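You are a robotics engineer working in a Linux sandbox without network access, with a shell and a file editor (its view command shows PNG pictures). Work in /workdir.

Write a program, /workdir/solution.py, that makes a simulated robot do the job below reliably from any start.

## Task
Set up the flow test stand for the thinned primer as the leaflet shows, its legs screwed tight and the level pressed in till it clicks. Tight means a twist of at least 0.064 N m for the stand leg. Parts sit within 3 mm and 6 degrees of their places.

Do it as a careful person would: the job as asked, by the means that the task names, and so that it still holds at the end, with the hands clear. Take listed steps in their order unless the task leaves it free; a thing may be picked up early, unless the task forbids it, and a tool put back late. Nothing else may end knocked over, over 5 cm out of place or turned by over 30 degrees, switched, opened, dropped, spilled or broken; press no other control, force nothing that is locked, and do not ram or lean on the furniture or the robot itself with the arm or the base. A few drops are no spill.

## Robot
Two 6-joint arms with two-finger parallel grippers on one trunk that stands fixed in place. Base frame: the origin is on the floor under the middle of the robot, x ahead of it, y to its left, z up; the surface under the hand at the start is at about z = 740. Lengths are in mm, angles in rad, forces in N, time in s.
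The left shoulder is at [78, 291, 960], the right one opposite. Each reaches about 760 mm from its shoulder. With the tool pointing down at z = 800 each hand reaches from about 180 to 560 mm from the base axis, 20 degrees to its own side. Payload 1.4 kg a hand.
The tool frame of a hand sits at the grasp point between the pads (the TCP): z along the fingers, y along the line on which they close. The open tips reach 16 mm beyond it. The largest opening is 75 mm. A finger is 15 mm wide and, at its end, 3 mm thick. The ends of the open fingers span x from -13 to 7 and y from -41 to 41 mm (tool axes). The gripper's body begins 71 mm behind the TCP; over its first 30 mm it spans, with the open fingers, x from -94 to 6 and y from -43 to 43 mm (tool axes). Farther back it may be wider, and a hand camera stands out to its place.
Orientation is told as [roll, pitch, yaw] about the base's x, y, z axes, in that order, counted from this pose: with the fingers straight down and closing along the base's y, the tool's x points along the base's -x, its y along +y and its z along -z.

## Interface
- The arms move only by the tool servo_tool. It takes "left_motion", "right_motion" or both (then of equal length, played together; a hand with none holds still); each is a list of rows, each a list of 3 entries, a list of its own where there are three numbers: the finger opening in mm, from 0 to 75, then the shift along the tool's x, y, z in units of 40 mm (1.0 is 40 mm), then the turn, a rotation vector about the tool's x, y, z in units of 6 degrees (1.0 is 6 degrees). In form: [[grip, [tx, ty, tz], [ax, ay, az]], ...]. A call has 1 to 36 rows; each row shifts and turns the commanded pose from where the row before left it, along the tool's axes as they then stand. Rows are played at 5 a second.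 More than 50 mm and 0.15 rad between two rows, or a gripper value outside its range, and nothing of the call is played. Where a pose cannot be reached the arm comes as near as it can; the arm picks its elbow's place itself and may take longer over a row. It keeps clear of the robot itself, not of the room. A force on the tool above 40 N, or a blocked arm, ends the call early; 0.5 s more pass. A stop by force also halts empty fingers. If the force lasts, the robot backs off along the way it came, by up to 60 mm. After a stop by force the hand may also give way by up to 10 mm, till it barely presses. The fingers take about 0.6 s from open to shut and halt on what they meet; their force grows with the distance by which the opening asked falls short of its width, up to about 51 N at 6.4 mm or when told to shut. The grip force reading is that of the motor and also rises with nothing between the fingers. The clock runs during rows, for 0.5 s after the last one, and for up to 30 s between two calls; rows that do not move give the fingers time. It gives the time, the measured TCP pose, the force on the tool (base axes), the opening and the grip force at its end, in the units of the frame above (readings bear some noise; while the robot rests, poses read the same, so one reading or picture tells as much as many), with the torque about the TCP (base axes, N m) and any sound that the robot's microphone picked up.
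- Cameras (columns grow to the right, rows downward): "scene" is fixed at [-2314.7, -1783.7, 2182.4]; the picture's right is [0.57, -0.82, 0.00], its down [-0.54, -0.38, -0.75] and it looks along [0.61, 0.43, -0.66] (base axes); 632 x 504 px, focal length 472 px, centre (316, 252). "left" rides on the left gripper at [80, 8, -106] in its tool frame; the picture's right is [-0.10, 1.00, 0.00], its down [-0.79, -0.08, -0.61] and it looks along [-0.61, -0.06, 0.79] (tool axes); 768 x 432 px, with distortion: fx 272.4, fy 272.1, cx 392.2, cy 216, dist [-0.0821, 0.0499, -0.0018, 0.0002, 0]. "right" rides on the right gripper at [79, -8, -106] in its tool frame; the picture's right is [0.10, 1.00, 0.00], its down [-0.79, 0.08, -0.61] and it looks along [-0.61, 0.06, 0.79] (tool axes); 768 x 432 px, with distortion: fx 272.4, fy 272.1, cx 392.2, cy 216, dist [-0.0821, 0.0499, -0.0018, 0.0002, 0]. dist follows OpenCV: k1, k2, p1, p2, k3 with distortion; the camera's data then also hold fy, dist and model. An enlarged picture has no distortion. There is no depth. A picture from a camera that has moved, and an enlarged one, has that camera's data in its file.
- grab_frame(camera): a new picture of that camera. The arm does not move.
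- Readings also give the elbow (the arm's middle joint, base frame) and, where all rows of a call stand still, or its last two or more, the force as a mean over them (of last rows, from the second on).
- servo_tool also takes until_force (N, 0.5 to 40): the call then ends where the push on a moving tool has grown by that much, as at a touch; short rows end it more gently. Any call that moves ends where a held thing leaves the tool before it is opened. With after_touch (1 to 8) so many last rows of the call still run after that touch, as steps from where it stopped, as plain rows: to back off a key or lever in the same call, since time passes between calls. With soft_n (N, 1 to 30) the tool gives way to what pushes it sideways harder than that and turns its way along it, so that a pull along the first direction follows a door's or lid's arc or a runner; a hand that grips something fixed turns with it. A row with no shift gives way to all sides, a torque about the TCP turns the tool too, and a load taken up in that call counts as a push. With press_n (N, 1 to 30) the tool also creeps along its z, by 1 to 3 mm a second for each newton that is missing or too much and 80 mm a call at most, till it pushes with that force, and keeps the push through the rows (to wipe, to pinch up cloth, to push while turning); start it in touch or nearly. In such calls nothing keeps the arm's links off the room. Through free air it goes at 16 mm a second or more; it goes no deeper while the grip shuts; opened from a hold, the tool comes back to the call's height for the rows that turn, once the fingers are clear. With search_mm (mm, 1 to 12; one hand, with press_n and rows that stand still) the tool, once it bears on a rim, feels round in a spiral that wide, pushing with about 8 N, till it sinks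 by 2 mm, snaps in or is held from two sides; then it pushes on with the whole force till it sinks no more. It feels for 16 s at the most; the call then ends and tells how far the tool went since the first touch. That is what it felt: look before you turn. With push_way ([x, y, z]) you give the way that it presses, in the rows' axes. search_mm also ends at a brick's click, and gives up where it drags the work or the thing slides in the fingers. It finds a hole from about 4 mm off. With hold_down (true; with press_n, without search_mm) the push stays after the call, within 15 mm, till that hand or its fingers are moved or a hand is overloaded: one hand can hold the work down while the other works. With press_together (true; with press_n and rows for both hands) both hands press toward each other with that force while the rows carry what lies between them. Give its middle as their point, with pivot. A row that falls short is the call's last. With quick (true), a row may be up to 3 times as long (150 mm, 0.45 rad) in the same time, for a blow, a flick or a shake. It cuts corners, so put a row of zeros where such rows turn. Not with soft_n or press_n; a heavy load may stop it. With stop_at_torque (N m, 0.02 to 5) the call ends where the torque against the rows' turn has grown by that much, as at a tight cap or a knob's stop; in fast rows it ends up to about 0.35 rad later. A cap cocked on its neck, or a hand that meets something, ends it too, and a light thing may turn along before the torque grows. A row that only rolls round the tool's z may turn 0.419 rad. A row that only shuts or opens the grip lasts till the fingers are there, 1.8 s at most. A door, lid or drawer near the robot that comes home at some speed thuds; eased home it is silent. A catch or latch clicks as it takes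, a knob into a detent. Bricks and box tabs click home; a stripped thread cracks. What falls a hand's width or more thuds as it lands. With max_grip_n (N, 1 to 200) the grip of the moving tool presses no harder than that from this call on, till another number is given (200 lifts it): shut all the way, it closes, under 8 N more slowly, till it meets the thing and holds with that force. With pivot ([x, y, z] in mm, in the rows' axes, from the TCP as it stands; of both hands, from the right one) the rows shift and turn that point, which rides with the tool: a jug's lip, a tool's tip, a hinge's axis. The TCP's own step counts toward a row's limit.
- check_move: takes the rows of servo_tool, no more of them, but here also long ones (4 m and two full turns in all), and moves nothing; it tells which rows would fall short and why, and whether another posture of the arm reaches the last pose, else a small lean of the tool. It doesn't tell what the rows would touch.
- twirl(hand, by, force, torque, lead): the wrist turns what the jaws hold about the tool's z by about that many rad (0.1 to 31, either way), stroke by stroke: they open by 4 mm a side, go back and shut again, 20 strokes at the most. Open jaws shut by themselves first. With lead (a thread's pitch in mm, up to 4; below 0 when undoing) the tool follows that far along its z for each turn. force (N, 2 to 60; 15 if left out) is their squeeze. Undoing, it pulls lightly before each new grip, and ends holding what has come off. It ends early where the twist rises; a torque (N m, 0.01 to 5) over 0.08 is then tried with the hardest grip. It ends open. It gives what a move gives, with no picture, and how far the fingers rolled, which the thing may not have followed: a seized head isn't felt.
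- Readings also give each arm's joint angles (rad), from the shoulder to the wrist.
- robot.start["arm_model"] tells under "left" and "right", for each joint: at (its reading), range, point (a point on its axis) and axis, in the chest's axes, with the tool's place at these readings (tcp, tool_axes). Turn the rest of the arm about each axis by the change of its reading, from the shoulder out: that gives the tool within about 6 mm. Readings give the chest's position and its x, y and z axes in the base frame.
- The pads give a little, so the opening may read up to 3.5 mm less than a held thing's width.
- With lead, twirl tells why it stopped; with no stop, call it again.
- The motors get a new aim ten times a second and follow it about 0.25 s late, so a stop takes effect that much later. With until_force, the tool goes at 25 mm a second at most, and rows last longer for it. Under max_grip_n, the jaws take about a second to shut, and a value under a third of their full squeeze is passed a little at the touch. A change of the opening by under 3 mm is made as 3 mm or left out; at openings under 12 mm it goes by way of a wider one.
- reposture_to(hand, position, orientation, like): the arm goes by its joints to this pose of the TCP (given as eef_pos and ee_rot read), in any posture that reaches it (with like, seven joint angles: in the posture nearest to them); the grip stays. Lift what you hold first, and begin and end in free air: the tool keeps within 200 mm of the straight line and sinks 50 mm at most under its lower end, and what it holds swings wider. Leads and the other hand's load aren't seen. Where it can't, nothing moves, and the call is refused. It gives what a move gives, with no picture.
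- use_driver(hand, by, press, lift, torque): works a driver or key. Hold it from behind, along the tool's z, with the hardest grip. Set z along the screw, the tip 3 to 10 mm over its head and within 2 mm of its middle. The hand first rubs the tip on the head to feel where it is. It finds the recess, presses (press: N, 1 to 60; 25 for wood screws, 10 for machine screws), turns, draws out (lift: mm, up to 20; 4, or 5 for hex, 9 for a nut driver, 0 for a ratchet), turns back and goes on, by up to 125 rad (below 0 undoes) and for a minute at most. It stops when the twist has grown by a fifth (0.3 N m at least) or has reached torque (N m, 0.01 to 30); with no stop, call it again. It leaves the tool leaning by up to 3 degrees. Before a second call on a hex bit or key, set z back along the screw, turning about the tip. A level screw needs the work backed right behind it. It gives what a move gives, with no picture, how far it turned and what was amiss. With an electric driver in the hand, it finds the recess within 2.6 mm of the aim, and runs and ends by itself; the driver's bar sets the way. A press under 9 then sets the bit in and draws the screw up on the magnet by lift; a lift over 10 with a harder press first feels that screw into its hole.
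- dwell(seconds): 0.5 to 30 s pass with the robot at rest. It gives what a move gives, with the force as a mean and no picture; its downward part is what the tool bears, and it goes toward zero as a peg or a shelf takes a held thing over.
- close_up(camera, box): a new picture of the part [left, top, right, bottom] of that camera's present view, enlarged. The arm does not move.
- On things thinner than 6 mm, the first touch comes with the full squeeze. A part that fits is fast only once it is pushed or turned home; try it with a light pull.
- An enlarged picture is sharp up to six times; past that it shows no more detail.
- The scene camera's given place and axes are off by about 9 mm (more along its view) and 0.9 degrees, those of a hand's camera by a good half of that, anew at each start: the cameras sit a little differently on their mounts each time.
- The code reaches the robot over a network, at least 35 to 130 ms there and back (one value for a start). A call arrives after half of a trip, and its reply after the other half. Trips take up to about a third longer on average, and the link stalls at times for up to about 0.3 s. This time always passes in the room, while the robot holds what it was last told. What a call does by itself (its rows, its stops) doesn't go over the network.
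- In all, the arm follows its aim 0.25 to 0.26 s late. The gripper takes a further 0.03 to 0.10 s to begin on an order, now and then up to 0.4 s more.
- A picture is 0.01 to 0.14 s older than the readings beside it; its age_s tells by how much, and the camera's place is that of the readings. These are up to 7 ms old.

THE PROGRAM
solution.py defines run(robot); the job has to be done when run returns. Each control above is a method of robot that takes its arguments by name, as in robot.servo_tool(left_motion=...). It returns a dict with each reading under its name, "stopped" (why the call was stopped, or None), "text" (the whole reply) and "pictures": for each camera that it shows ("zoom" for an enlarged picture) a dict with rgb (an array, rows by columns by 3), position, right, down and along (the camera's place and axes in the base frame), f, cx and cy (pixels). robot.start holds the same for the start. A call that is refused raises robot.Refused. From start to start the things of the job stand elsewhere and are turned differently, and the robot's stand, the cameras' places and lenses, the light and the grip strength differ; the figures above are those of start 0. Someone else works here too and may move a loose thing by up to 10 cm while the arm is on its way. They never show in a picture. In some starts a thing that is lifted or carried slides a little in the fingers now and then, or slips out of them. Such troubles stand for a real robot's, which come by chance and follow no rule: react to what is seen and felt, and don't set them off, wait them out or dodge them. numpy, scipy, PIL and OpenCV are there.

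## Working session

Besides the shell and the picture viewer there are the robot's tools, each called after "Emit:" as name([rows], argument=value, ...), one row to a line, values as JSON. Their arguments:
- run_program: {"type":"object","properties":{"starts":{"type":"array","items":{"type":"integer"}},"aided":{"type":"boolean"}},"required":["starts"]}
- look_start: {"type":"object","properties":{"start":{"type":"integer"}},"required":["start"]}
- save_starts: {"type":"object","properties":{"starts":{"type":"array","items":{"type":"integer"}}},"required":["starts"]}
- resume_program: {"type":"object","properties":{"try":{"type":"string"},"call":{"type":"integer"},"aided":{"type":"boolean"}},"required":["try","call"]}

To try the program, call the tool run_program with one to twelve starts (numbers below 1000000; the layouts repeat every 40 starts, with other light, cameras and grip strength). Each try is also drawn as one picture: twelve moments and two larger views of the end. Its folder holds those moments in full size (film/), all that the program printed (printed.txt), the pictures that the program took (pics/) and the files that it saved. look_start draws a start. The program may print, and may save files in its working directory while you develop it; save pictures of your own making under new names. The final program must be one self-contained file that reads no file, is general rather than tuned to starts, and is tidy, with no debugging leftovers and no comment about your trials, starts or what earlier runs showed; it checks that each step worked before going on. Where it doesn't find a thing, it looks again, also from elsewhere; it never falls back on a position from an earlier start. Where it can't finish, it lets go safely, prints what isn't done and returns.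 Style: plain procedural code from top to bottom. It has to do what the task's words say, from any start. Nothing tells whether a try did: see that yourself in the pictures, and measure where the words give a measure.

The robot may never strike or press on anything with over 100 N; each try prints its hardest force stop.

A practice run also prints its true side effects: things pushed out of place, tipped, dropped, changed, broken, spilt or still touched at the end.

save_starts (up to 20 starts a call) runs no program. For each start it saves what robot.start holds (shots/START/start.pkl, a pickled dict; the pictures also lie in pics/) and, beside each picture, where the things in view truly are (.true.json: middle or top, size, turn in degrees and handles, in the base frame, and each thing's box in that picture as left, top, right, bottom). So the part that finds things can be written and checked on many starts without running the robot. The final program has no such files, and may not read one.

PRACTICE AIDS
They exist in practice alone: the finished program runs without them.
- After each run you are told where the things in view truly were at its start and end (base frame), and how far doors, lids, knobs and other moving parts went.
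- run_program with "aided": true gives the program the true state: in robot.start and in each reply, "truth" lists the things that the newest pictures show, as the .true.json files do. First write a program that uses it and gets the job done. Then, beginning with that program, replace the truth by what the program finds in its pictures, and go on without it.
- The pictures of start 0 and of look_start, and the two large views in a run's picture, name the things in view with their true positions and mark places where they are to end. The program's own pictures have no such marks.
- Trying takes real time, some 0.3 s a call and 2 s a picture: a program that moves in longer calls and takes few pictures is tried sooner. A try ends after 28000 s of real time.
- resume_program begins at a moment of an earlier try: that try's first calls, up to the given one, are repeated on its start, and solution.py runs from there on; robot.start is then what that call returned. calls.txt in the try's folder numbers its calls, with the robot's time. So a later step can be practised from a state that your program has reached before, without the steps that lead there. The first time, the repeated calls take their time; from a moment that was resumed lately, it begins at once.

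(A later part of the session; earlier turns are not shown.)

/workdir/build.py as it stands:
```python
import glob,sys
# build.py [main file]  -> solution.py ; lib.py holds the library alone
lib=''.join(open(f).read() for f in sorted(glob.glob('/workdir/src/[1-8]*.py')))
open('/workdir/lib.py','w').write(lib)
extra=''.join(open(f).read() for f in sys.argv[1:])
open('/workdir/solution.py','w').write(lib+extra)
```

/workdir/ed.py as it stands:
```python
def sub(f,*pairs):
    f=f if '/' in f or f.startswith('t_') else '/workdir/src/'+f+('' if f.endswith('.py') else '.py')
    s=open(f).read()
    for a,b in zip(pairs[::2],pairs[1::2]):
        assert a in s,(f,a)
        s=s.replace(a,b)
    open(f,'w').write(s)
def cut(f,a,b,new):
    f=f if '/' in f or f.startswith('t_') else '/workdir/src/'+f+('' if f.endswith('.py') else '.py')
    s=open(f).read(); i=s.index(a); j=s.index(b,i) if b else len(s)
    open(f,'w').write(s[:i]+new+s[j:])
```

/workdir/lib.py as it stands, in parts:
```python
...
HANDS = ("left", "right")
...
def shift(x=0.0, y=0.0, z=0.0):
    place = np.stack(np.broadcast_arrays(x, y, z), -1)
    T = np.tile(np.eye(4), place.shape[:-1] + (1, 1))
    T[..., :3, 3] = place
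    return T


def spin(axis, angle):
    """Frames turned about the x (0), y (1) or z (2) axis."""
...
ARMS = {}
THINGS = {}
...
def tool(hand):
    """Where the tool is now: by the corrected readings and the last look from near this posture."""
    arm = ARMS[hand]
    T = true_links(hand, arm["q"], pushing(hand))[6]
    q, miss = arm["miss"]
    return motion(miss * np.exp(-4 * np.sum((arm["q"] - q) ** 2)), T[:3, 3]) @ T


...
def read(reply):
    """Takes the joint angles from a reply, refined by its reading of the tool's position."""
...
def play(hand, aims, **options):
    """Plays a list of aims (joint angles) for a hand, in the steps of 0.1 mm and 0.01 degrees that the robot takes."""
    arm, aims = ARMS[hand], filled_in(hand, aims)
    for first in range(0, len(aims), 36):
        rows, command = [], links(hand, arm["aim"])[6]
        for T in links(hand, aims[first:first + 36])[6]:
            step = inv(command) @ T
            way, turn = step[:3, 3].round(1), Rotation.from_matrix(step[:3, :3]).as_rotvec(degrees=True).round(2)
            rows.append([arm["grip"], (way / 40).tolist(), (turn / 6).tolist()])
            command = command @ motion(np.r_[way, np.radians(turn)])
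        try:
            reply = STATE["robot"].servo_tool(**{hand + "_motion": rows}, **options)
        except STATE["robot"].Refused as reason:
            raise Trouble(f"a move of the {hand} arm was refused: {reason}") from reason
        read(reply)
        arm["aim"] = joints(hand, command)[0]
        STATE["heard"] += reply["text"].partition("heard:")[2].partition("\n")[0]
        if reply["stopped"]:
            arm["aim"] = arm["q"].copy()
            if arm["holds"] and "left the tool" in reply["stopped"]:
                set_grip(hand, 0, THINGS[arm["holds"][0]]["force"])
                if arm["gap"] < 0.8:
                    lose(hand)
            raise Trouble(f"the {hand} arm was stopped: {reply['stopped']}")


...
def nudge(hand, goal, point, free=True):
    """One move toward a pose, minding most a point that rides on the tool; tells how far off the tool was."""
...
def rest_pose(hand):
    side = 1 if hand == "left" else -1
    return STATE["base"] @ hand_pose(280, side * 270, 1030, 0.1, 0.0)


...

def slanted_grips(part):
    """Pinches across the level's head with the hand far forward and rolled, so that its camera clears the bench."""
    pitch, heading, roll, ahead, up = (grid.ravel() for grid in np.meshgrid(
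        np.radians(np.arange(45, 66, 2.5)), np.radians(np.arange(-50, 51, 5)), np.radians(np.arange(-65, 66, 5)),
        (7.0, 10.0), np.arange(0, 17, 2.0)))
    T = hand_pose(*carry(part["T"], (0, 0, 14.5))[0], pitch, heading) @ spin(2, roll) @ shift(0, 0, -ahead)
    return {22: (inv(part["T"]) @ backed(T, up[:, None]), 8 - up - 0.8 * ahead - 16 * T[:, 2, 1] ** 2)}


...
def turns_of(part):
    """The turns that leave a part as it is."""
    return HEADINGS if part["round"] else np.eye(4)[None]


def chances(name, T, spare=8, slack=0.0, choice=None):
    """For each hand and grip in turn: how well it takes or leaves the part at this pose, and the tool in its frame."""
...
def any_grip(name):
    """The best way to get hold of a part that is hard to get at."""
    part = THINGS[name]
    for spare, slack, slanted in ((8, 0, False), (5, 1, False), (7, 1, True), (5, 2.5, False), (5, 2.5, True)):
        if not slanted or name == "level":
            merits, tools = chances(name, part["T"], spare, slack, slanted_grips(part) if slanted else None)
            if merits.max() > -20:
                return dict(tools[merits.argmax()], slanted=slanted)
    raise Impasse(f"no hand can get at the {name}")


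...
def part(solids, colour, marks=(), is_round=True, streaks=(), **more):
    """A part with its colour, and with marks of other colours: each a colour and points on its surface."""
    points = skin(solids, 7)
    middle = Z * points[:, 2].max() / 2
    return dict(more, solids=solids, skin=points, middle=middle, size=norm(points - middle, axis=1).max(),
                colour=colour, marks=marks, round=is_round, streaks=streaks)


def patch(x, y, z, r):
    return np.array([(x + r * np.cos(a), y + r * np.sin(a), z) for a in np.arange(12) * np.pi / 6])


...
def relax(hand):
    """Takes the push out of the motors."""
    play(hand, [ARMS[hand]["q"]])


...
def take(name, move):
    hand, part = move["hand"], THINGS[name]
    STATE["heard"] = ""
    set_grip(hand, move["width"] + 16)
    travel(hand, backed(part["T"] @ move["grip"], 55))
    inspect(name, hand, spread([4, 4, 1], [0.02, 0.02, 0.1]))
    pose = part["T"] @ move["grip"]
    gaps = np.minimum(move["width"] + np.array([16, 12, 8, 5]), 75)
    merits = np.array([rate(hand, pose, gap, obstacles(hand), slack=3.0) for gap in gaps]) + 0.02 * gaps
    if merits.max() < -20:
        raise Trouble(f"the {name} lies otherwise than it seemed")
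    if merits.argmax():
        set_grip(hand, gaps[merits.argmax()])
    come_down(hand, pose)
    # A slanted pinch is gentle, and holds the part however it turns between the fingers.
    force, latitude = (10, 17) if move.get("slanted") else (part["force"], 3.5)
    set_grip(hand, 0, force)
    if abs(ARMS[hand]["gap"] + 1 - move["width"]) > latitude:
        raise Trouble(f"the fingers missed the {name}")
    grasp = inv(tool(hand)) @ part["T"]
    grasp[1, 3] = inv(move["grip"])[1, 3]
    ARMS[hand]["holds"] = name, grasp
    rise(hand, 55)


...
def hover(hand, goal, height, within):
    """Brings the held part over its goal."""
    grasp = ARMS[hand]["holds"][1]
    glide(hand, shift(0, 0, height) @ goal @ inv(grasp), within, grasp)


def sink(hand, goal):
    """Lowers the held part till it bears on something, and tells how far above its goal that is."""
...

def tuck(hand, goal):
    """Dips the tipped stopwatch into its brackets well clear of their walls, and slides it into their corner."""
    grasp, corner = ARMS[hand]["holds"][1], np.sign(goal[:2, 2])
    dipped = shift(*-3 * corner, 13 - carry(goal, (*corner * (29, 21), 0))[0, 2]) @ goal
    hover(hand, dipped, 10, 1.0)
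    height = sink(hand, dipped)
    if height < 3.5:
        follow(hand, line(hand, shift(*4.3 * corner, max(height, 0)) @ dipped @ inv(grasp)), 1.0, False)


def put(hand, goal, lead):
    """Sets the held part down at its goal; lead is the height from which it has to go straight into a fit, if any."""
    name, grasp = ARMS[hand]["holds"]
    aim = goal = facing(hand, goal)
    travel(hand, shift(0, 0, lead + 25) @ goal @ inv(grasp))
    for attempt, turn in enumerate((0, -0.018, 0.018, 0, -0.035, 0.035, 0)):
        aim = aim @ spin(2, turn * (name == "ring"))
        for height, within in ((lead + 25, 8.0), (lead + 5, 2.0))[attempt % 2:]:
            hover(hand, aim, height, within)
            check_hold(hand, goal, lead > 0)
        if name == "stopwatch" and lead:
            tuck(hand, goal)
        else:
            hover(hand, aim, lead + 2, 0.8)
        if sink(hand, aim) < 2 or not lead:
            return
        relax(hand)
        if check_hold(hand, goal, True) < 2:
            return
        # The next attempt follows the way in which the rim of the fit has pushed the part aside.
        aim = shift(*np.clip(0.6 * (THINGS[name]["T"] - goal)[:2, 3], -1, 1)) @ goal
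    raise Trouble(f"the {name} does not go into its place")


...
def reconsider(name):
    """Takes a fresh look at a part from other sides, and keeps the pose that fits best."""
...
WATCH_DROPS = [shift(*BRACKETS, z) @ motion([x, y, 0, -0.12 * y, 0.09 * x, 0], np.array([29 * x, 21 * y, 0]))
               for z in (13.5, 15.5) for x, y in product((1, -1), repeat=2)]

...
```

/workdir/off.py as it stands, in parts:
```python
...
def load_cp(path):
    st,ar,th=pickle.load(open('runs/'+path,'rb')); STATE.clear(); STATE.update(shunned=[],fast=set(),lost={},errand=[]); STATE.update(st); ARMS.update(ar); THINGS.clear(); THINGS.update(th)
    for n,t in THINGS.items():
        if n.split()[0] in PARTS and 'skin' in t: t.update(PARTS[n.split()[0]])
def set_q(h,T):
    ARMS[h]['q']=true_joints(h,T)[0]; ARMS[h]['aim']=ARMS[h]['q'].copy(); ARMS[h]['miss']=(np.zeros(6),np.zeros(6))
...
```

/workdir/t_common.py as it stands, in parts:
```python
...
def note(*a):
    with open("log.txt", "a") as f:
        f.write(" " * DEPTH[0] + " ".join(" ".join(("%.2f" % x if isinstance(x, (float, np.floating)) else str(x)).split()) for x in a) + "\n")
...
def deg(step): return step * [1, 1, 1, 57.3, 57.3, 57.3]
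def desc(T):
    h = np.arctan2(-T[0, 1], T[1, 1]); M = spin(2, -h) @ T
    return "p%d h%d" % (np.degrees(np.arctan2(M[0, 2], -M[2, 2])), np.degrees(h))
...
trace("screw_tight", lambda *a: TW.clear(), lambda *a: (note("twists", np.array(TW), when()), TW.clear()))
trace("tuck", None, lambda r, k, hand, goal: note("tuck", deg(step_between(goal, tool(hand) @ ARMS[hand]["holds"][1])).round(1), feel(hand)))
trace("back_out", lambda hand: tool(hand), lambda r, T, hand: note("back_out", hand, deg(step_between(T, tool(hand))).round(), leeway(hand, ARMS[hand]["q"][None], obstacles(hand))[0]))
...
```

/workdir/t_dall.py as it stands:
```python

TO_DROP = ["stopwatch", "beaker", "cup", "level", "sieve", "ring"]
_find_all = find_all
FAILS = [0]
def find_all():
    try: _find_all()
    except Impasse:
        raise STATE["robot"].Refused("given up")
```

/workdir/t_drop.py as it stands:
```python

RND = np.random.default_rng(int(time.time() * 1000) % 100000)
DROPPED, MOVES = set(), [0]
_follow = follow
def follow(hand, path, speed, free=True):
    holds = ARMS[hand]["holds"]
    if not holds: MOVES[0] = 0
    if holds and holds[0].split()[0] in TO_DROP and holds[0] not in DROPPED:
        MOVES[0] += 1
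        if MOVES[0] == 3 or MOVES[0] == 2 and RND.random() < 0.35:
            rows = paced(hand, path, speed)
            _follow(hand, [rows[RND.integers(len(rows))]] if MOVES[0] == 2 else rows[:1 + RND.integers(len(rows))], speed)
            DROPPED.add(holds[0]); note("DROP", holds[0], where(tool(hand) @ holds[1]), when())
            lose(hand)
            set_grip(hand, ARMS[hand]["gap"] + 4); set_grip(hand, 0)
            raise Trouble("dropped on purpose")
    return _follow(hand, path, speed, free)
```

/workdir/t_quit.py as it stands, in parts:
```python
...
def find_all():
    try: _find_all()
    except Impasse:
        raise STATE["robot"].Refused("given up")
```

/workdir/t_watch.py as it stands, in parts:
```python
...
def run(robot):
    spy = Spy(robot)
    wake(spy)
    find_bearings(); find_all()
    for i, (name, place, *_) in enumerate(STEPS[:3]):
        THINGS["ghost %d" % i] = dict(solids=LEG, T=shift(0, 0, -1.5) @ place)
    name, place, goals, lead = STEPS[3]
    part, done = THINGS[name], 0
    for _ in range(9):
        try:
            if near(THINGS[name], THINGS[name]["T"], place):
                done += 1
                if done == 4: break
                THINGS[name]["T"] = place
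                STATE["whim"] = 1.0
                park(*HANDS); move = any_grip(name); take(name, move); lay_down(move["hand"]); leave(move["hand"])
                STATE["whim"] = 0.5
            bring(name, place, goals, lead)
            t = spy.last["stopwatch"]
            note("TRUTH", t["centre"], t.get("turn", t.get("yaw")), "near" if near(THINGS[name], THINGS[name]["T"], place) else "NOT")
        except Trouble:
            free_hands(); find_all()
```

```bash
cd /workdir; awk '/take stopwatch.*final/{n++} n==2||n==3' runs/059_start66/log.txt | grep -vE "peer|checkpoint" | sed 's/^ *//; s/ M \[[^]]*\]//' | cut -c1-170 | head -30; python3 -c "
from lib import *
for T in WATCH_DROPS[:4]: print(T[:3,3].round(1), np.sign(T[:2,2]))"
```

```text
take stopwatch right 44 p9 h29 grip at [15. 0. 20.] final c143 t239
inspect stopwatch [0.63 0.54] (-188.0 -349.5 0.0 t0 h30) moved [ 0.2 0.7 0. -0. 0.1 -0.1] pic 14
took F [ 0.1 0.1 -1.4] lean [ 3. -15. -7. 4. -5. 2.] gap 43.4 23N
put (3.9 -106.4 20.6 t9 h-0) p15 h0 c154 t259
held stopwatch 0.61 moved [ 0.1 -0.2 -0.8 -0.1 0.4 -0.5] (5.1 -109.8 53.5 t8 h0) pic 15
held stopwatch 0.61 moved [ 0.4 -0.1 -0.5 -0.1 0.4 -0.1] (3.4 -108.3 31.4 t8 h-0) pic 16
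sink 1.90 in 9 [ 1.6 0. 1.9 0.1 0. -0.1] F [-0.8 0.2 6.6] lean [-2. 36. 19. -6. -7. -6.] gap 43.4 24N
tuck [ 2.4 1.8 -0.2 0.3 -0.9 0. ] F [1.4 1.4 1.4] lean [ -4. -12. 22. 6. -5. -8.] gap 43.4 24N
sink -0.17 in 0 [ 2.4 1.8 -0.2 0.3 -0.9 0. ] F [1.4 1.4 1.4] lean [ -4. -12. 22. 6. -5. -8.] gap 43.4 24N
inspect stopwatch [0.54 0.46] (4.2 -107.4 19.1 t7 h-3) moved [-0.9 -2.3 7.1 -4.5 -5.7 -3.1] pic 17
reconsider stopwatch (4.2 -107.4 19.1 t7 h-3) -> (6.7 -104.7 16.5 t8 h0) own 29.96 rival 29.96 5s
TRUTH [536.0, -105.0, 765.0] -90.00 NOT
take stopwatch right 44 p17 h0 grip at [15. 0. 23.] final c195 t319
inspect stopwatch [0.67 0.53] (6.4 -104.7 16.2 t6 h0) moved [-0.3 0. -0.3 -0.2 1.4 -0. ] pic 20
took F [-0.1 0.4 -1.6] lean [ -2. -14. -12. 4. 4. -2.] gap 43.4 23N
put (3.9 -106.4 20.6 t9 h-0) p14 h0 c206 t341
held stopwatch 0.61 moved [ 0.3 -0.1 -0.9 -0.3 -1.1 0.1] (1.4 -106.7 50.2 t9 h-0) pic 21
held stopwatch 0.60 moved [ 0.2 -0. -0.2 -0.2 0.3 -0.1] (2.9 -107.3 32.3 t9 h-0) pic 22
sink 1.59 in 10 [ 0.7 0.6 1.6 -0.1 0.2 -0.1] F [-2.8 -1.5 6.2] lean [ 2. 42. 20. -37. -3. -7.] gap 43.4 23N
tuck [ 4. 3. 0.5 0.6 -1.2 -0.1] F [0.8 0.6 0.5] lean [ -4. -10. 23. -16. -5. -13.] gap 43.4 23N
sink 0.88 in 2 [ 2.4 0.7 0.9 0.1 -0.4 -0.1] F [ 0.8 -1.1 -0.3] lean [-6. 13. 8. 7. -3. -1.] gap 43.4 23N
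inspect stopwatch [0.53 0.66] (3.2 -105.9 19.6 t5 h1) moved [-1.9 -0.8 7.6 0.8 -5.3 1.4] pic 23
reconsider stopwatch (3.2 -105.9 19.6 t5 h1) -> (6.0 -105.1 16.5 t8 h1) own 30.36 rival 30.48 4s
TRUTH [535.0, -105.0, 765.0] -89.00 NOT
[   6.3 -103.8   18.6] [1. 1.]
[   6.3 -106.4   18.6] [ 1. -1.]
[   3.9 -103.8   18.6] [-1.  1.]
[   3.9 -106.4   18.6] [-1. -1.]
```

```bash
cd /workdir; cat > /tmp/e3.py <<'EOF'
from ed import *
cut('70_handling', 'def tuck(hand, goal):', 'def put(hand', '''def tuck(hand, goal):
    """Dips the tipped stopwatch into its brackets clear of their walls, and tells whether it slides into their corner."""
    grasp, corner = ARMS[hand]["holds"][1], np.sign(goal[:2, 2])
    dipped = shift(*-2.5 * corner) @ goal
    hover(hand, dipped, 9, 1.0)
    deep = sink(hand, dipped) < 3.5
    relax(hand)
    for push in range(9 * deep):
        *aside, height = (tool(hand) @ grasp - goal)[:3, 3]
        if min(aside * corner) > (1.5 if push < 4 else -0.3 if push < 7 else -1.2):
            return height < 3
        nudge(hand, shift(*2 * corner, np.clip(height - 0.5, 0, 3)) @ goal @ inv(grasp), grasp, False)
    relax(hand)
    return False


''')
sub('70_handling', '''            tuck(hand, goal)
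        else:
            hover(hand, aim, lead + 2, 0.8)
''', '''            if tuck(hand, goal):
                return
            continue
        hover(hand, aim, lead + 2, 0.8)
''')
sub('80_job', 'for z in (13.5, 15.5)', 'for z in (14.5, 16)')
sub('55_planning', '''def slanted_grips(part):
    """Pinches across the level's head with the hand far forward and rolled, so that its camera clears the bench."""
''', '''def rolled_grips(part):
    """The usual grips with the hand tipped sideways, to get past things that stand close by."""
    rolls = spin(0, np.array([-0.2, -0.1, 0.1, 0.2]))[:, None, None]
    turns = turns_of(part)[::2, None]
    return {width: ((turns @ G @ rolls).reshape(-1, 4, 4), np.tile(hold, 4 * len(turns)))
            for width, (G, hold) in part["grips"].items()}


def low_grips(part):
    """Pinches across the level's head with the hand far forward and rolled, so that its camera clears the bench."""
''', '''    for spare, slack, slanted in ((8, 0, False), (5, 1, False), (7, 1, True), (5, 2.5, False), (5, 2.5, True)):
        if not slanted or name == "level":
            merits, tools = chances(name, part["T"], spare, slack, slanted_grips(part) if slanted else None)
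            if merits.max() > -20:
                return dict(tools[merits.argmax()], slanted=slanted)
''', '''    odd = low_grips if name == "level" else rolled_grips
    for spare, slack, slanted in ((8, 0, False), (5, 1, False), (7, 1, True), (5, 2.5, False), (5, 2.5, True)):
        merits, tools = chances(name, part["T"], spare, slack, odd(part) if slanted else None)
        if merits.max() > -20:
            return dict(tools[merits.argmax()], slanted=slanted)
''')
sub('70_handling', '''    force, latitude = (10, 17) if move.get("slanted") else (part["force"], 3.5)
''', '''    force, latitude = (10, 17) if move.get("slanted") and name == "level" else (part["force"], 3.5)
''', '''    # A slanted pinch is gentle, and holds the part however it turns between the fingers.
''', '''    # A slanted pinch on the level is gentle, and holds it however it turns between the fingers.
''')
EOF
python3 /tmp/e3.py; python3 build.py t_common.py t_watch.py; ls runs/059_start69/cp*; python3 - <<'EOF'
from off import *
load_cp('059_start69/'+sorted(os.listdir('runs/059_start69'))[3]) if 0 else None
import glob
f=sorted(glob.glob('runs/059_start69/cp_*'),key=lambda s:int(s.split('_')[-1][:-4]))[1]; load_cp(f[5:])
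print(f,THINGS['stopwatch']['T'][:3,3])
for h in HANDS: set_q(h,rest_pose(h))
t=time.time(); m=any_grip('stopwatch'); print(m,time.time()-t)
for n in ('cup','beaker','leg 1','ring'):
    t=time.time(); me,_=chances(n,THINGS[n]['T'],7,1,rolled_grips(THINGS[n])); print(n,me.max(),len(me),time.time()-t)
EOF
```

```text
runs/059_start69/cp_105.pkl
runs/059_start69/cp_129.pkl
runs/059_start69/cp_153.pkl
runs/059_start69/cp_177.pkl
runs/059_start69/cp_201.pkl
runs/059_start69/cp_225.pkl
runs/059_start69/cp_249.pkl
runs/059_start69/cp_273.pkl
runs/059_start69/cp_30.pkl
runs/059_start69/cp_105.pkl [   6.61 -101.32   19.9 ]
{'hand': 'right', 'width': 44, 'grip': array([[-0.77, -0.13,  0.63, 11.  ],
       [ 0.  ,  0.98,  0.2 ,  0.  ],
       [-0.64,  0.15, -0.75, 19.14],
       [ 0.  ,  0.  ,  0.  ,  1.  ]]), 'slanted': True} 0.6614603996276855
cup 5.2511440830294625 12288 0.6544449329376221
beaker 5.101725710595264 36864 1.8758971691131592
leg 1 5.465051655552541 14400 1.1167335510253906
ring 4.882519815445952 12672 0.8637955188751221
```

```bash
cd /workdir; python3 - <<'EOF'
from ed import *
sub('t_watch.py','range(9)','range(12)','''        except Trouble:
''','''        except Impasse:
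            break
        except Trouble:
''','''                THINGS[name]["T"] = place
''','''                THINGS[name]["T"] = shift(0, 0, 1.5) @ place
''')
sub('t_common.py','''note("tuck", deg(''','''note("tuck", r, np.sign(goal[:2, 2]).astype(int), desc(tool(hand)), deg(''')
EOF
python3 build.py t_common.py t_watch.py; cat > wl.sh <<'EOF'
for d in runs/$1*; do echo "## $d"; grep -E "take.*final|tuck|TRUTH|TROUBLE|reconsider" $d/log.txt | sed -E 's/^ *//; s/ F \[.*//; s/ p-?[0-9]+ h-?[0-9]+ grip at.*//; s/take stopwatch//; s/reconsider.*/RC/; s/(\[[^]]{0,1}[-0-9. ]*)( +[-0-9.]+){3}\]$/\1]/; s/TROUBLE in [a-z]* /!/' | cut -c1-70 | tr '\n' '|' | sed 's/| right/\n right/g; s/| left/\n left/g'; echo; done
EOF
```

```text
(no output)
```

Emit:
run_program(starts=[60,66,69,62,63], aided=true)

```text
start 60: the program ran to its end; ended at 610 s after 364 calls; force stops 0; side effects: none; picture: runs/060_start60/film.png
truly, at the start (base frame, mm): catch beaker middle [466.0, 372.0, 770.0], turned -72.0 degrees; cup ring middle [540.0, 240.0, 763.0], turned -90.0 degrees; flow cup middle [315.0, -119.0, 773.0], turned -122.0 degrees; paint sieve middle [508.0, -283.0, 754.0], turned -105.0 degrees; stopwatch middle [409.0, -84.0, 749.0], turned -178.0 degrees; stand leg middle [380.0, 290.0, 808.0], turned -90.0 degrees; stand leg middle [380.0, 240.0, 808.0], turned -90.0 degrees; stand leg middle [380.0, 190.0, 808.0], turned -90.0 degrees; bubble level middle [393.0, 115.0, 750.0], turned -88.0 degrees
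truly, at the end (base frame, mm): catch beaker middle [466.0, 372.0, 770.0], turned -72.0 degrees; cup ring middle [540.0, 240.0, 763.0], turned -90.0 degrees; flow cup middle [315.0, -119.0, 773.0], turned -122.0 degrees; paint sieve middle [508.0, -283.0, 754.0], turned -105.0 degrees; stopwatch middle [535.0, -55.0, 761.0], turned -91.0 degrees; stand leg middle [380.0, 290.0, 808.0], turned -90.0 degrees; stand leg middle [380.0, 240.0, 808.0], turned -90.0 degrees; stand leg middle [380.0, 190.0, 808.0], turned -90.0 degrees; bubble level middle [393.0, 115.0, 750.0], turned -88.0 degrees; leaflet middle [814.0, -18.0, 873.0], turned -91.0 degrees; air cap middle [450.0, -405.0, 767.0], turned -90.0 degrees; air filter middle [535.0, -425.0, 767.0], turned -90.0 degrees; nozzle seal middle [375.0, -410.0, 757.0], turned -90.0 degrees; filter cover middle [610.0, -450.0, 756.0], turned -90.0 degrees; air baffle middle [450.0, -475.0, 752.0], turned -90.0 degrees

start 66: the program ran to its end; ended at 596 s after 361 calls; force stops 0; side effects: none; picture: runs/060_start66/film.png
truly, at the start (base frame, mm): catch beaker middle [364.0, -16.0, 770.0], turned 44.0 degrees; cup ring middle [540.0, 190.0, 763.0], turned -90.0 degrees; flow cup middle [625.0, -355.0, 773.0], turned 173.0 degrees; paint sieve middle [334.0, -132.0, 754.0], turned -127.0 degrees; stopwatch middle [545.0, -373.0, 749.0], turned 83.0 degrees; stand leg middle [380.0, 240.0, 808.0], turned -90.0 degrees; stand leg middle [380.0, 190.0, 808.0], turned -90.0 degrees; stand leg middle [380.0, 140.0, 808.0], turned -90.0 degrees; bubble level middle [391.0, 69.0, 750.0], turned 132.0 degrees; nozzle seal middle [375.0, -460.0, 757.0], turned -90.0 degrees; air cap middle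 [450.0, -455.0, 767.0], turned -90.0 degrees; valve stem middle [375.0, -530.0, 773.0], turned -90.0 degrees; air filter middle [535.0, -475.0, 767.0], turned -90.0 degrees; air baffle middle [450.0, -525.0, 752.0], turned -90.0 degrees; valve spring middle [375.0, -595.0, 764.0], turned -90.0 degrees
truly, at the end (base frame, mm): catch beaker middle [364.0, -16.0, 770.0], turned 44.0 degrees; cup ring middle [540.0, 190.0, 763.0], turned -90.0 degrees; flow cup middle [625.0, -355.0, 773.0], turned 173.0 degrees; paint sieve middle [334.0, -132.0, 754.0], turned -127.0 degrees; stopwatch middle [534.0, -105.0, 761.0], turned -90.0 degrees; stand leg middle [380.0, 240.0, 808.0], turned -90.0 degrees; stand leg middle [380.0, 190.0, 808.0], turned -90.0 degrees; stand leg middle [380.0, 140.0, 808.0], turned -90.0 degrees; bubble level middle [391.0, 69.0, 750.0], turned 132.0 degrees; leaflet middle [790.0, 40.0, 873.0], turned -97.0 degrees; air cap middle [450.0, -455.0, 767.0], turned -90.0 degrees; air filter middle [535.0, -475.0, 767.0], turned -90.0 degrees; nozzle seal middle [375.0, -460.0, 757.0], turned -90.0 degrees; filter cover middle [610.0, -500.0, 756.0], turned -90.0 degrees; air baffle middle [450.0, -525.0, 752.0], turned -90.0 degrees; valve stem middle [375.0, -530.0, 773.0], turned -90.0 degrees

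start 69: the program ran to its end; ended at 319 s after 193 calls; force stops 0; side effects: none; picture: runs/060_start69/film.png
truly, at the start (base frame, mm): catch beaker middle [430.0, 124.0, 770.0], turned 175.0 degrees; cup ring middle [590.0, 290.0, 763.0], turned -90.0 degrees; flow cup middle [477.0, -257.0, 773.0], turned -125.0 degrees; paint sieve middle [392.0, -58.0, 754.0], turned 117.0 degrees; stopwatch middle [419.0, 33.0, 749.0], turned 60.0 degrees; stand leg middle [430.0, 340.0, 808.0], turned -90.0 degrees; stand leg middle [430.0, 290.0, 808.0], turned -90.0 degrees; stand leg middle [430.0, 240.0, 808.0], turned -90.0 degrees; bubble level middle [685.0, -79.0, 750.0], turned -180.0 degrees; nozzle seal middle [425.0, -360.0, 757.0], turned -90.0 degrees; air cap middle [500.0, -355.0, 767.0], turned -90.0 degrees; valve stem middle [425.0, -430.0, 773.0], turned -90.0 degrees; air baffle middle [500.0, -425.0, 752.0], turned -90.0 degrees; air filter middle [585.0, -375.0, 767.0], turned -90.0 degrees
truly, at the end (base frame, mm): catch beaker middle [430.0, 124.0, 770.0], turned 175.0 degrees; cup ring middle [590.0, 290.0, 763.0], turned -90.0 degrees; flow cup middle [477.0, -257.0, 773.0], turned -125.0 degrees; paint sieve middle [392.0, -58.0, 754.0], turned 117.0 degrees; stopwatch middle [585.0, -5.0, 761.0], turned -90.0 degrees; stand leg middle [430.0, 340.0, 808.0], turned -90.0 degrees; stand leg middle [430.0, 290.0, 808.0], turned -90.0 degrees; stand leg middle [430.0, 240.0, 808.0], turned -90.0 degrees; bubble level middle [685.0, -79.0, 750.0], turned -180.0 degrees; air cap middle [500.0, -355.0, 767.0], turned -90.0 degrees; nozzle seal middle [425.0, -360.0, 757.0], turned -90.0 degrees; valve stem middle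 [425.0, -430.0, 773.0], turned -90.0 degrees; air filter middle [585.0, -375.0, 767.0], turned -90.0 degrees; air baffle middle [500.0, -425.0, 752.0], turned -90.0 degrees; valve spring middle [425.0, -495.0, 764.0], turned -90.0 degrees; paint nozzle middle [500.0, -495.0, 767.0], turned -90.0 degrees

start 62: the program ran to its end; ended at 622 s after 403 calls; force stops 0; side effects: none; picture: runs/060_start62/film.png
truly, at the start (base frame, mm): catch beaker middle [303.0, -4.0, 770.0], turned 17.0 degrees; cup ring middle [440.0, 190.0, 763.0], turned -90.0 degrees; flow cup middle [406.0, -302.0, 773.0], turned -113.0 degrees; paint sieve middle [285.0, -353.0, 754.0], turned -153.0 degrees; stopwatch middle [243.0, -138.0, 749.0], turned -14.0 degrees; stand leg middle [280.0, 240.0, 808.0], turned -90.0 degrees; stand leg middle [280.0, 190.0, 808.0], turned -90.0 degrees; stand leg middle [280.0, 140.0, 808.0], turned -90.0 degrees; bubble level middle [308.0, -75.0, 750.0], turned 54.0 degrees; air cap middle [350.0, -455.0, 767.0], turned -90.0 degrees; nozzle seal middle [275.0, -460.0, 757.0], turned -90.0 degrees; air filter middle [435.0, -475.0, 767.0], turned -90.0 degrees; valve stem middle [275.0, -530.0, 773.0], turned -90.0 degrees; air baffle middle [350.0, -525.0, 752.0], turned -90.0 degrees; filter cover middle [510.0, -500.0, 756.0], turned -90.0 degrees; leaflet middle [695.0, -91.0, 873.0], turned -92.0 degrees
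truly, at the end (base frame, mm): catch beaker middle [303.0, -4.0, 770.0], turned 17.0 degrees; cup ring middle [440.0, 190.0, 763.0], turned -90.0 degrees; flow cup middle [406.0, -302.0, 773.0], turned -113.0 degrees; paint sieve middle [285.0, -353.0, 754.0], turned -153.0 degrees; stopwatch middle [435.0, -105.0, 761.0], turned -90.0 degrees; stand leg middle [280.0, 240.0, 808.0], turned -90.0 degrees; stand leg middle [280.0, 190.0, 808.0], turned -90.0 degrees; stand leg middle [280.0, 140.0, 808.0], turned -90.0 degrees; bubble level middle [308.0, -75.0, 750.0], turned 54.0 degrees; leaflet middle [695.0, -91.0, 873.0], turned -92.0 degrees; air cap middle [350.0, -455.0, 767.0], turned -90.0 degrees; air filter middle [435.0, -475.0, 767.0], turned -90.0 degrees; nozzle seal middle [275.0, -460.0, 757.0], turned -90.0 degrees; filter cover middle [510.0, -500.0, 756.0], turned -90.0 degrees; air baffle middle [350.0, -525.0, 752.0], turned -90.0 degrees; valve stem middle [275.0, -530.0, 773.0], turned -90.0 degrees

start 63: the program ran to its end; ended at 843 s after 543 calls; force stops 0; side effects: none; picture: runs/060_start63/film.png
truly, at the start (base frame, mm): catch beaker middle [400.0, 39.0, 770.0], turned -26.0 degrees; cup ring middle [590.0, 190.0, 763.0], turned -90.0 degrees; flow cup middle [647.0, -171.0, 773.0], turned 11.0 degrees; paint sieve middle [479.0, -186.0, 758.0], turned 179.0 degrees; stopwatch middle [472.0, -60.0, 749.0], turned -175.0 degrees; stand leg middle [430.0, 240.0, 808.0], turned -90.0 degrees; stand leg middle [430.0, 190.0, 808.0], turned -90.0 degrees; stand leg middle [430.0, 140.0, 808.0], turned -90.0 degrees; bubble level middle [483.0, -379.0, 750.0], turned 175.0 degrees; nozzle seal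 middle [425.0, -460.0, 757.0], turned -90.0 degrees; air cap middle [500.0, -455.0, 767.0], turned -90.0 degrees
truly, at the end (base frame, mm): catch beaker middle [400.0, 39.0, 770.0], turned -26.0 degrees; cup ring middle [590.0, 190.0, 763.0], turned -90.0 degrees; flow cup middle [647.0, -171.0, 773.0], turned 11.0 degrees; paint sieve middle [479.0, -186.0, 758.0], turned 179.0 degrees; stopwatch middle [586.0, -105.0, 761.0], turned -89.0 degrees; stand leg middle [430.0, 240.0, 808.0], turned -90.0 degrees; stand leg middle [430.0, 190.0, 808.0], turned -90.0 degrees; stand leg middle [430.0, 140.0, 808.0], turned -90.0 degrees; bubble level middle [483.0, -379.0, 750.0], turned 175.0 degrees; leaflet middle [809.0, -135.0, 873.0], turned -88.0 degrees; air cap middle [500.0, -455.0, 767.0], turned -90.0 degrees; air filter middle [585.0, -475.0, 767.0], turned -90.0 degrees; nozzle seal middle [425.0, -460.0, 757.0], turned -90.0 degrees; filter cover middle [660.0, -500.0, 756.0], turned -90.0 degrees; air baffle middle [500.0, -525.0, 752.0], turned -90.0 degrees
```

```bash
cd /workdir; bash wl.sh 060
```

```text
## runs/060_start60
 right 60|tuck True [-1 1] p32 h91 [-0.2 -0.2 0.1]|TRUTH [535.0, -56.0, 761.0] -90.00 near
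 right 44|!the fingers missed the stopwatch c113 t199 
 right 44|tuck True [-1 -1] p25 h0 [-0.5 -1.5 2.9]|RC|TRUTH [535.0, -55.0, 761.0] -89.00 near
 right 44|tuck True [-1 -1] p26 h0 [ 0. -0.4 0.2]|RC|TRUTH [536.0, -55.0, 761.0] -91.00 near
 right 60|tuck True [-1 1] p-1 h-89 [-0.8 -0.7 -0.5]|TRUTH [535.0, -55.0, 761.0] -91.00 near|
## runs/060_start62
 right 44|tuck True [-1 -1] p7 h0 [-0.2 -0.2 0.7]|TRUTH [435.0, -104.0, 761.0] -90.00 near
 right 60|!the fingers missed the stopwatch c120 t186 
 right 60|tuck True [-1 1] p-12 h-89 [-0.4 0.5 2.3]|TRUTH [435.0, -105.0, 761.0] -91.00 near
 right 60|tuck True [-1 1] p-12 h-89 [-0.2 -0.1 0.2]|RC|TRUTH [435.0, -106.0, 761.0] -90.00 near
 right 60|!the right arm was stopped: stopped in row 7 (right hand): the held th
 right 60|tuck True [-1 1] p-14 h-89 [-0.1 -0. 2.8]|RC|TRUTH [435.0, -105.0, 761.0] -90.00 near|
## runs/060_start63
 right 60|tuck False [-1 1] p31 h90 [ 0.3 -1.8 -0.4 -1.8 -0.4 -0. ]|tuck True [-1 1] p31 h89 [-0.4 -0.2 1.7]|TRUTH [585.0, -106.0, 761.0] -90.00 near
 right 44|tuck True [ 1 -1] p24 h0 [0. 1. 1.3]|RC|TRUTH [584.0, -101.0, 765.0] -91.00 NOT|RC|TRUTH [411.0, -349.0, 749.0] -150.00 NOT
 right 44|tuck True [ 1 -1] p33 h0 [0.3 0. 0.6]|TRUTH [585.0, -104.0, 761.0] -90.00 near|TRUTH [390.0, -89.0, 749.0] -30.00 NOT
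 right 44|tuck True [ 1 -1] p23 h0 [ 0.4 -0.4 2.4]|TRUTH [585.0, -105.0, 761.0] -91.00 near|TRUTH [391.0, -88.0, 749.0] -30.00 NOT
 right 44|tuck True [-1 -1] p34 h0 [ 0.2 -0.2 1.9]|TRUTH [586.0, -105.0, 761.0] -89.00 near|
## runs/060_start66
TRUTH [401.0, -90.0, 749.0] -150.00 NOT
 right 44|tuck True [-1 -1] p16 h0 [-0.3 0.1 0.7]|TRUTH [535.0, -105.0, 761.0] -90.00 near
 right 60|tuck True [-1 -1] p-7 h-90 [-0.4 0.2 0.5]|TRUTH [536.0, -106.0, 761.0] -90.00 near
 right 60|!the stopwatch is not where it should be c206 t334 
 right 60|tuck True [-1 -1] p-6 h-90 [-0.1 -0.1 1.3 0.7 -1.1 -0. ]|RC|TRUTH [534.0, -104.0, 761.0] -90.00 near
 right 60|tuck True [-1 1] p-12 h-89 [-0. 0.1 0.6]|RC|TRUTH [534.0, -105.0, 761.0] -90.00 near|
## runs/060_start69
 right 44|tuck True [-1 -1] p26 h0 [ 0.2 -0.1 2.8]|TRUTH [585.0, -5.0, 761.0] -90.00 near|!the fingers missed the stopwatch c87 t149 |!the right hand meets something on its way down c126 t214 |!the fingers missed the stopwatch c168 t281 |
```

```bash
cd /workdir; python3 - <<'EOF'
from ed import *
sub('70_handling','-0.3 if push < 7 else -1.2','-0.3 if push < 7 else -0.8')
import glob,re,collections
C=collections.Counter()
for d in sorted(glob.glob('runs/0[3456]*')):
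    try: L=open(d+'/log.txt').read().split('\n')
    except: continue
    if any('DROP' in l for l in L): continue
    cur=None
    for l in L:
        w=l.split()
        if w and w[0]=='take': cur=w[1]; C[cur,'takes']+=1
        if 'TROUBLE' in l and ('left the tool' in l or 'between the fingers' in l or 'badly' in l):
            print(d[5:],cur,w[2],'left' if 'left the tool' in l else ' '.join(w[3:9]), re.findall(r'row \d+',l))
print({k[0]:v for k,v in C.items()})
EOF
```

```text
035_start0 stopwatch travel left ['row 18']
038_start0 stopwatch travel left ['row 6']
038_start0 stopwatch take left ['row 6']
038_start0 stopwatch travel left ['row 10']
038_start5 leg take left ['row 7']
038_start6 stopwatch refit_held the stopwatch is not to be []
038_start9 leg travel left ['row 6']
039_start6 stopwatch refit_held the stopwatch is not to be []
040_start0 stopwatch take left ['row 6']
041_start0 leg travel left ['row 12']
041_start8 sieve take left ['row 5']
043_start18 leg take left ['row 6']
043_start19 level set_grip left ['row 2']
043_start5 leg travel left ['row 12']
045_start28 leg travel left ['row 4']
052_start29 level take left ['row 4']
055_start17 leg travel left ['row 12']
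055_start25 leg take left ['row 6']
055_start25 stopwatch take left ['row 7']
057_start17 ring set_grip left ['row 1']
059_start62 stopwatch take left ['row 7']
060_start62 stopwatch take left ['row 7']
{'leg0': 2, 'leg1': 2, 'leg2': 3, 'leg': 136, 'stopwatch': 139, 'cup': 34, 'beaker': 38, 'ring': 38, 'level': 61, 'sieve': 35}
```

```bash
cd /workdir; python3 build.py t_common.py t_drop.py t_dall.py
```

```text
(no output)
```

Emit:
run_program(starts=[41,42,43,46,47,49])

```text
start 41: the program ran to its end; ended at 2002 s after 1157 calls; force stops 0; side effects: flow sieve on the floor; picture: runs/061_start41/film.png
truly, at the start (base frame, mm): catch beaker middle [409.0, 85.0, 770.0], turned -124.0 degrees; cup ring middle [540.0, 240.0, 763.0], turned -90.0 degrees; flow cup middle [561.0, -113.0, 773.0], turned -45.0 degrees; paint sieve middle [392.0, -134.0, 758.0], turned -164.0 degrees; stopwatch middle [415.0, -14.0, 749.0], turned -115.0 degrees; stand leg middle [380.0, 290.0, 808.0], turned -90.0 degrees; stand leg middle [380.0, 240.0, 808.0], turned -90.0 degrees; stand leg middle [380.0, 190.0, 808.0], turned -90.0 degrees; bubble level middle [314.0, -125.0, 750.0], turned 109.0 degrees; nozzle seal middle [375.0, -410.0, 757.0], turned -90.0 degrees; air cap middle [450.0, -405.0, 767.0], turned -90.0 degrees; valve stem middle [375.0, -480.0, 773.0], turned -90.0 degrees; air filter middle [535.0, -425.0, 767.0], turned -90.0 degrees; air baffle middle [450.0, -475.0, 752.0], turned -90.0 degrees
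truly, at the end (base frame, mm): catch beaker middle [530.0, 51.0, 782.0], turned 162.0 degrees; cup ring middle [531.0, 50.0, 868.0], turned -90.0 degrees; flow cup middle [531.0, 50.0, 853.0], turned 89.0 degrees; paint sieve middle [-273.0, -305.0, 14.0], turned -53.0 degrees; stopwatch middle [535.0, -55.0, 761.0], turned -89.0 degrees; stand leg middle [507.0, 99.0, 814.0], turned -120.0 degrees; stand leg middle [507.0, 1.0, 814.0], turned -120.0 degrees; stand leg middle [584.0, 50.0, 814.0], turned -105.0 degrees; bubble level middle [483.0, 50.0, 875.0], turned -167.0 degrees; air cap middle [450.0, -405.0, 767.0], turned -90.0 degrees; nozzle seal middle [375.0, -410.0, 757.0], turned -90.0 degrees; air filter middle [535.0, -425.0, 767.0], turned -90.0 degrees; valve stem middle [375.0, -480.0, 773.0], turned -90.0 degrees; air baffle middle [450.0, -475.0, 752.0], turned -90.0 degrees; filter cover middle [610.0, -450.0, 756.0], turned -90.0 degrees; ring nut middle [535.0, -520.0, 760.0], turned -90.0 degrees
Stopped, because given up. Not done: sieve.

start 42: the program ran to its end; ended at 1838 s after 972 calls; force stops 0; side effects: none; picture: runs/061_start42/film.png
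truly, at the start (base frame, mm): catch beaker middle [458.0, 52.0, 770.0], turned 4.0 degrees; cup ring middle [590.0, 190.0, 763.0], turned -90.0 degrees; flow cup middle [419.0, -327.0, 773.0], turned 55.0 degrees; paint sieve middle [658.0, -314.0, 754.0], turned -165.0 degrees; stopwatch middle [415.0, -101.0, 749.0], turned 35.0 degrees; stand leg middle [430.0, 240.0, 808.0], turned -90.0 degrees; stand leg middle [430.0, 190.0, 808.0], turned -90.0 degrees; stand leg middle [430.0, 140.0, 808.0], turned -90.0 degrees; bubble level middle [501.0, -235.0, 756.0], turned 82.0 degrees; nozzle seal middle [425.0, -460.0, 757.0], turned -90.0 degrees; air cap middle [500.0, -455.0, 767.0], turned -90.0 degrees; valve stem middle [425.0, -530.0, 773.0], turned -90.0 degrees; air filter middle [585.0, -475.0, 767.0], turned -90.0 degrees; air baffle middle [500.0, -525.0, 752.0], turned -90.0 degrees
truly, at the end (base frame, mm): catch beaker middle [579.0, -1.0, 782.0], turned -54.0 degrees; cup ring middle [550.0, 82.0, 806.0], turned -57.0 degrees; flow cup middle [419.0, -327.0, 773.0], turned 55.0 degrees; paint sieve middle [658.0, -314.0, 754.0], turned -165.0 degrees; stopwatch middle [586.0, -105.0, 761.0], turned -90.0 degrees; stand leg middle [557.0, 49.0, 814.0], turned -105.0 degrees; stand leg middle [557.0, -49.0, 814.0], turned -105.0 degrees; stand leg middle [634.0, 0.0, 814.0], turned -120.0 degrees; bubble level middle [510.0, -348.0, 751.0], turned 90.0 degrees; nozzle seal middle [425.0, -460.0, 757.0], turned -90.0 degrees; air cap middle [500.0, -455.0, 767.0], turned -90.0 degrees; valve stem middle [425.0, -530.0, 773.0], turned -90.0 degrees; air baffle middle [500.0, -525.0, 752.0], turned -90.0 degrees; valve spring middle [425.0,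 -595.0, 764.0], turned -90.0 degrees
Stopped, because no hand can get at the ring. Not done: ring, level, cup, sieve.

start 43: the program ran to its end; ended at 2016 s after 1107 calls; force stops 0; side effects: none; picture: runs/061_start43/film.png
truly, at the start (base frame, mm): catch beaker middle [486.0, 419.0, 770.0], turned 40.0 degrees; cup ring middle [540.0, 290.0, 763.0], turned -90.0 degrees; flow cup middle [418.0, 71.0, 773.0], turned -90.0 degrees; paint sieve middle [328.0, 24.0, 754.0], turned -66.0 degrees; stopwatch middle [412.0, 158.0, 749.0], turned 124.0 degrees; stand leg middle [380.0, 340.0, 808.0], turned -90.0 degrees; stand leg middle [380.0, 290.0, 808.0], turned -90.0 degrees; stand leg middle [380.0, 240.0, 808.0], turned -90.0 degrees; bubble level middle [386.0, -59.0, 750.0], turned -37.0 degrees; nozzle seal middle [375.0, -360.0, 757.0], turned -90.0 degrees; air cap middle [450.0, -355.0, 767.0], turned -90.0 degrees; valve stem middle [375.0, -430.0, 773.0], turned -90.0 degrees
truly, at the end (base frame, mm): catch beaker middle [529.0, 100.0, 782.0], turned -167.0 degrees; cup ring middle [531.0, 101.0, 868.0], turned -90.0 degrees; flow cup middle [531.0, 101.0, 853.0], turned 78.0 degrees; paint sieve middle [531.0, 100.0, 888.0], turned -132.0 degrees; stopwatch middle [535.0, -5.0, 761.0], turned -91.0 degrees; stand leg middle [507.0, 149.0, 814.0], turned -120.0 degrees; stand leg middle [507.0, 51.0, 814.0], turned -120.0 degrees; stand leg middle [584.0, 100.0, 814.0], turned -105.0 degrees; bubble level middle [483.0, 101.0, 875.0], turned -56.0 degrees; nozzle seal middle [375.0, -360.0, 757.0], turned -90.0 degrees; valve stem middle [375.0, -430.0, 773.0], turned -90.0 degrees; air cap middle [450.0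, -355.0, 767.0], turned -90.0 degrees; valve spring middle [375.0, -495.0, 764.0], turned -90.0 degrees; air baffle middle [450.0, -425.0, 752.0], turned -90.0 degrees; air filter middle [535.0, -375.0, 767.0], turned -90.0 degrees; paint nozzle middle [450.0, -495.0, 767.0], turned -90.0 degrees

start 46: the program ran to its end; ended at 1954 s after 1068 calls; force stops 0; side effects: none; picture: runs/061_start46/film.png
truly, at the start (base frame, mm): catch beaker middle [372.0, 80.0, 770.0], turned -56.0 degrees; cup ring middle [490.0, 290.0, 763.0], turned -90.0 degrees; flow cup middle [287.0, -194.0, 773.0], turned 108.0 degrees; paint sieve middle [447.0, -245.0, 754.0], turned 63.0 degrees; stopwatch middle [283.0, 13.0, 749.0], turned -6.0 degrees; stand leg middle [330.0, 340.0, 808.0], turned -90.0 degrees; stand leg middle [330.0, 290.0, 808.0], turned -90.0 degrees; stand leg middle [330.0, 240.0, 808.0], turned -90.0 degrees; bubble level middle [346.0, 201.0, 750.0], turned 73.0 degrees; nozzle seal middle [325.0, -360.0, 757.0], turned -90.0 degrees; air cap middle [400.0, -355.0, 767.0], turned -90.0 degrees; valve stem middle [325.0, -430.0, 773.0], turned -90.0 degrees; air filter middle [485.0, -375.0, 767.0], turned -90.0 degrees
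truly, at the end (base frame, mm): catch beaker middle [480.0, 100.0, 782.0], turned 6.0 degrees; cup ring middle [480.0, 101.0, 868.0], turned -90.0 degrees; flow cup middle [480.0, 100.0, 853.0], turned 76.0 degrees; paint sieve middle [479.0, 100.0, 888.0], turned -75.0 degrees; stopwatch middle [484.0, -5.0, 761.0], turned -90.0 degrees; stand leg middle [457.0, 149.0, 814.0], turned -24.0 degrees; stand leg middle [457.0, 51.0, 814.0], turned -120.0 degrees; stand leg middle [534.0, 100.0, 814.0], turned -90.0 degrees; bubble level middle [432.0, 101.0, 875.0], turned 10.0 degrees; nozzle seal middle [325.0, -360.0, 757.0], turned -90.0 degrees; air cap middle [400.0, -355.0, 767.0], turned -90.0 degrees; valve stem middle [325.0, -430.0, 773.0], turned -90.0 degrees; air baffle middle [400.0, -425.0, 752.0], turned -90.0 degrees; valve spring middle [325.0, -495.0, 764.0], turned -90.0 degrees; air filter middle [485.0, -375.0, 767.0], turned -90.0 degrees; paint nozzle middle [400.0, -495.0, 767.0], turned -90.0 degrees

start 47: the program ran to its end; ended at 2223 s after 1211 calls; force stops 0; side effects: none; picture: runs/061_start47/film.png
truly, at the start (base frame, mm): catch beaker middle [402.0, -8.0, 770.0], turned 85.0 degrees; cup ring middle [540.0, 190.0, 763.0], turned -90.0 degrees; flow cup middle [550.0, -349.0, 773.0], turned 52.0 degrees; paint sieve middle [414.0, -304.0, 757.0], turned 140.0 degrees; stopwatch middle [402.0, -97.0, 749.0], turned -95.0 degrees; stand leg middle [380.0, 240.0, 808.0], turned -90.0 degrees; stand leg middle [380.0, 190.0, 808.0], turned -90.0 degrees; stand leg middle [380.0, 140.0, 808.0], turned -90.0 degrees; bubble level middle [321.0, -109.0, 750.0], turned 41.0 degrees; nozzle seal middle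 [375.0, -460.0, 757.0], turned -90.0 degrees; air cap middle [450.0, -455.0, 767.0], turned -90.0 degrees; valve stem middle [375.0, -530.0, 773.0], turned -90.0 degrees
truly, at the end (base frame, mm): catch beaker middle [530.0, 0.0, 782.0], turned 46.0 degrees; cup ring middle [531.0, 0.0, 868.0], turned -90.0 degrees; flow cup middle [531.0, 0.0, 853.0], turned 88.0 degrees; paint sieve middle [531.0, 1.0, 888.0], turned -180.0 degrees; stopwatch middle [535.0, -105.0, 761.0], turned -91.0 degrees; stand leg middle [507.0, 49.0, 814.0], turned -105.0 degrees; stand leg middle [507.0, -49.0, 814.0], turned -135.0 degrees; stand leg middle [584.0, 0.0, 814.0], turned -105.0 degrees; bubble level middle [483.0, 0.0, 875.0], turned 41.0 degrees; nozzle seal middle [375.0, -460.0, 757.0], turned -90.0 degrees; air cap middle [450.0, -455.0, 767.0], turned -90.0 degrees; valve stem middle [375.0, -530.0, 773.0], turned -90.0 degrees; air baffle middle [450.0, -525.0, 752.0], turned -90.0 degrees; air filter middle [535.0, -475.0, 767.0], turned -90.0 degrees; valve spring middle [375.0, -595.0, 764.0], turned -90.0 degrees

start 49: the program ran to its end; ended at 1319 s after 666 calls; force stops 0; side effects: flow beaker on the floor; picture: runs/061_start49/film.png
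truly, at the start (base frame, mm): catch beaker middle [274.0, -9.0, 770.0], turned 46.0 degrees; cup ring middle [490.0, 340.0, 763.0], turned -90.0 degrees; flow cup middle [619.0, -107.0, 773.0], turned 146.0 degrees; paint sieve middle [366.0, -18.0, 754.0], turned -74.0 degrees; stopwatch middle [389.0, -193.0, 749.0], turned 95.0 degrees; stand leg middle [330.0, 390.0, 808.0], turned -90.0 degrees; stand leg middle [330.0, 340.0, 808.0], turned -90.0 degrees; stand leg middle [330.0, 290.0, 808.0], turned -90.0 degrees; bubble level middle [375.0, 152.0, 750.0], turned -174.0 degrees; nozzle seal middle [325.0, -310.0, 757.0], turned -90.0 degrees; air cap middle [400.0, -305.0, 767.0], turned -90.0 degrees; valve stem middle [325.0, -380.0, 773.0], turned -90.0 degrees; air filter middle [485.0, -325.0, 767.0], turned -90.0 degrees; air baffle middle [400.0, -375.0, 752.0], turned -90.0 degrees; valve spring middle [325.0, -445.0, 764.0], turned -90.0 degrees
truly, at the end (base frame, mm): catch beaker middle [207.0, 261.0, 26.0], turned 126.0 degrees; cup ring middle [490.0, 340.0, 763.0], turned -90.0 degrees; flow cup middle [619.0, -107.0, 773.0], turned 146.0 degrees; paint sieve middle [366.0, -18.0, 754.0], turned -74.0 degrees; stopwatch middle [485.0, 45.0, 761.0], turned -89.0 degrees; stand leg middle [457.0, 199.0, 814.0], turned -120.0 degrees; stand leg middle [457.0, 101.0, 814.0], turned -135.0 degrees; stand leg middle [534.0, 150.0, 814.0], turned -105.0 degrees; bubble level middle [375.0, 152.0, 750.0], turned -174.0 degrees; nozzle seal middle [325.0, -310.0, 757.0], turned -90.0 degrees; valve stem middle [325.0, -380.0, 773.0], turned -90.0 degrees; air cap middle [400.0, -305.0, 767.0], turned -90.0 degrees; valve spring middle [325.0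, -445.0, 764.0], turned -90.0 degrees; air baffle middle [400.0, -375.0, 752.0], turned -90.0 degrees; air filter middle [485.0, -325.0, 767.0], turned -90.0 degrees; paint nozzle middle [400.0, -445.0, 767.0], turned -90.0 degrees
Stopped, because given up. Not done: beaker, ring, level, cup, sieve.
```

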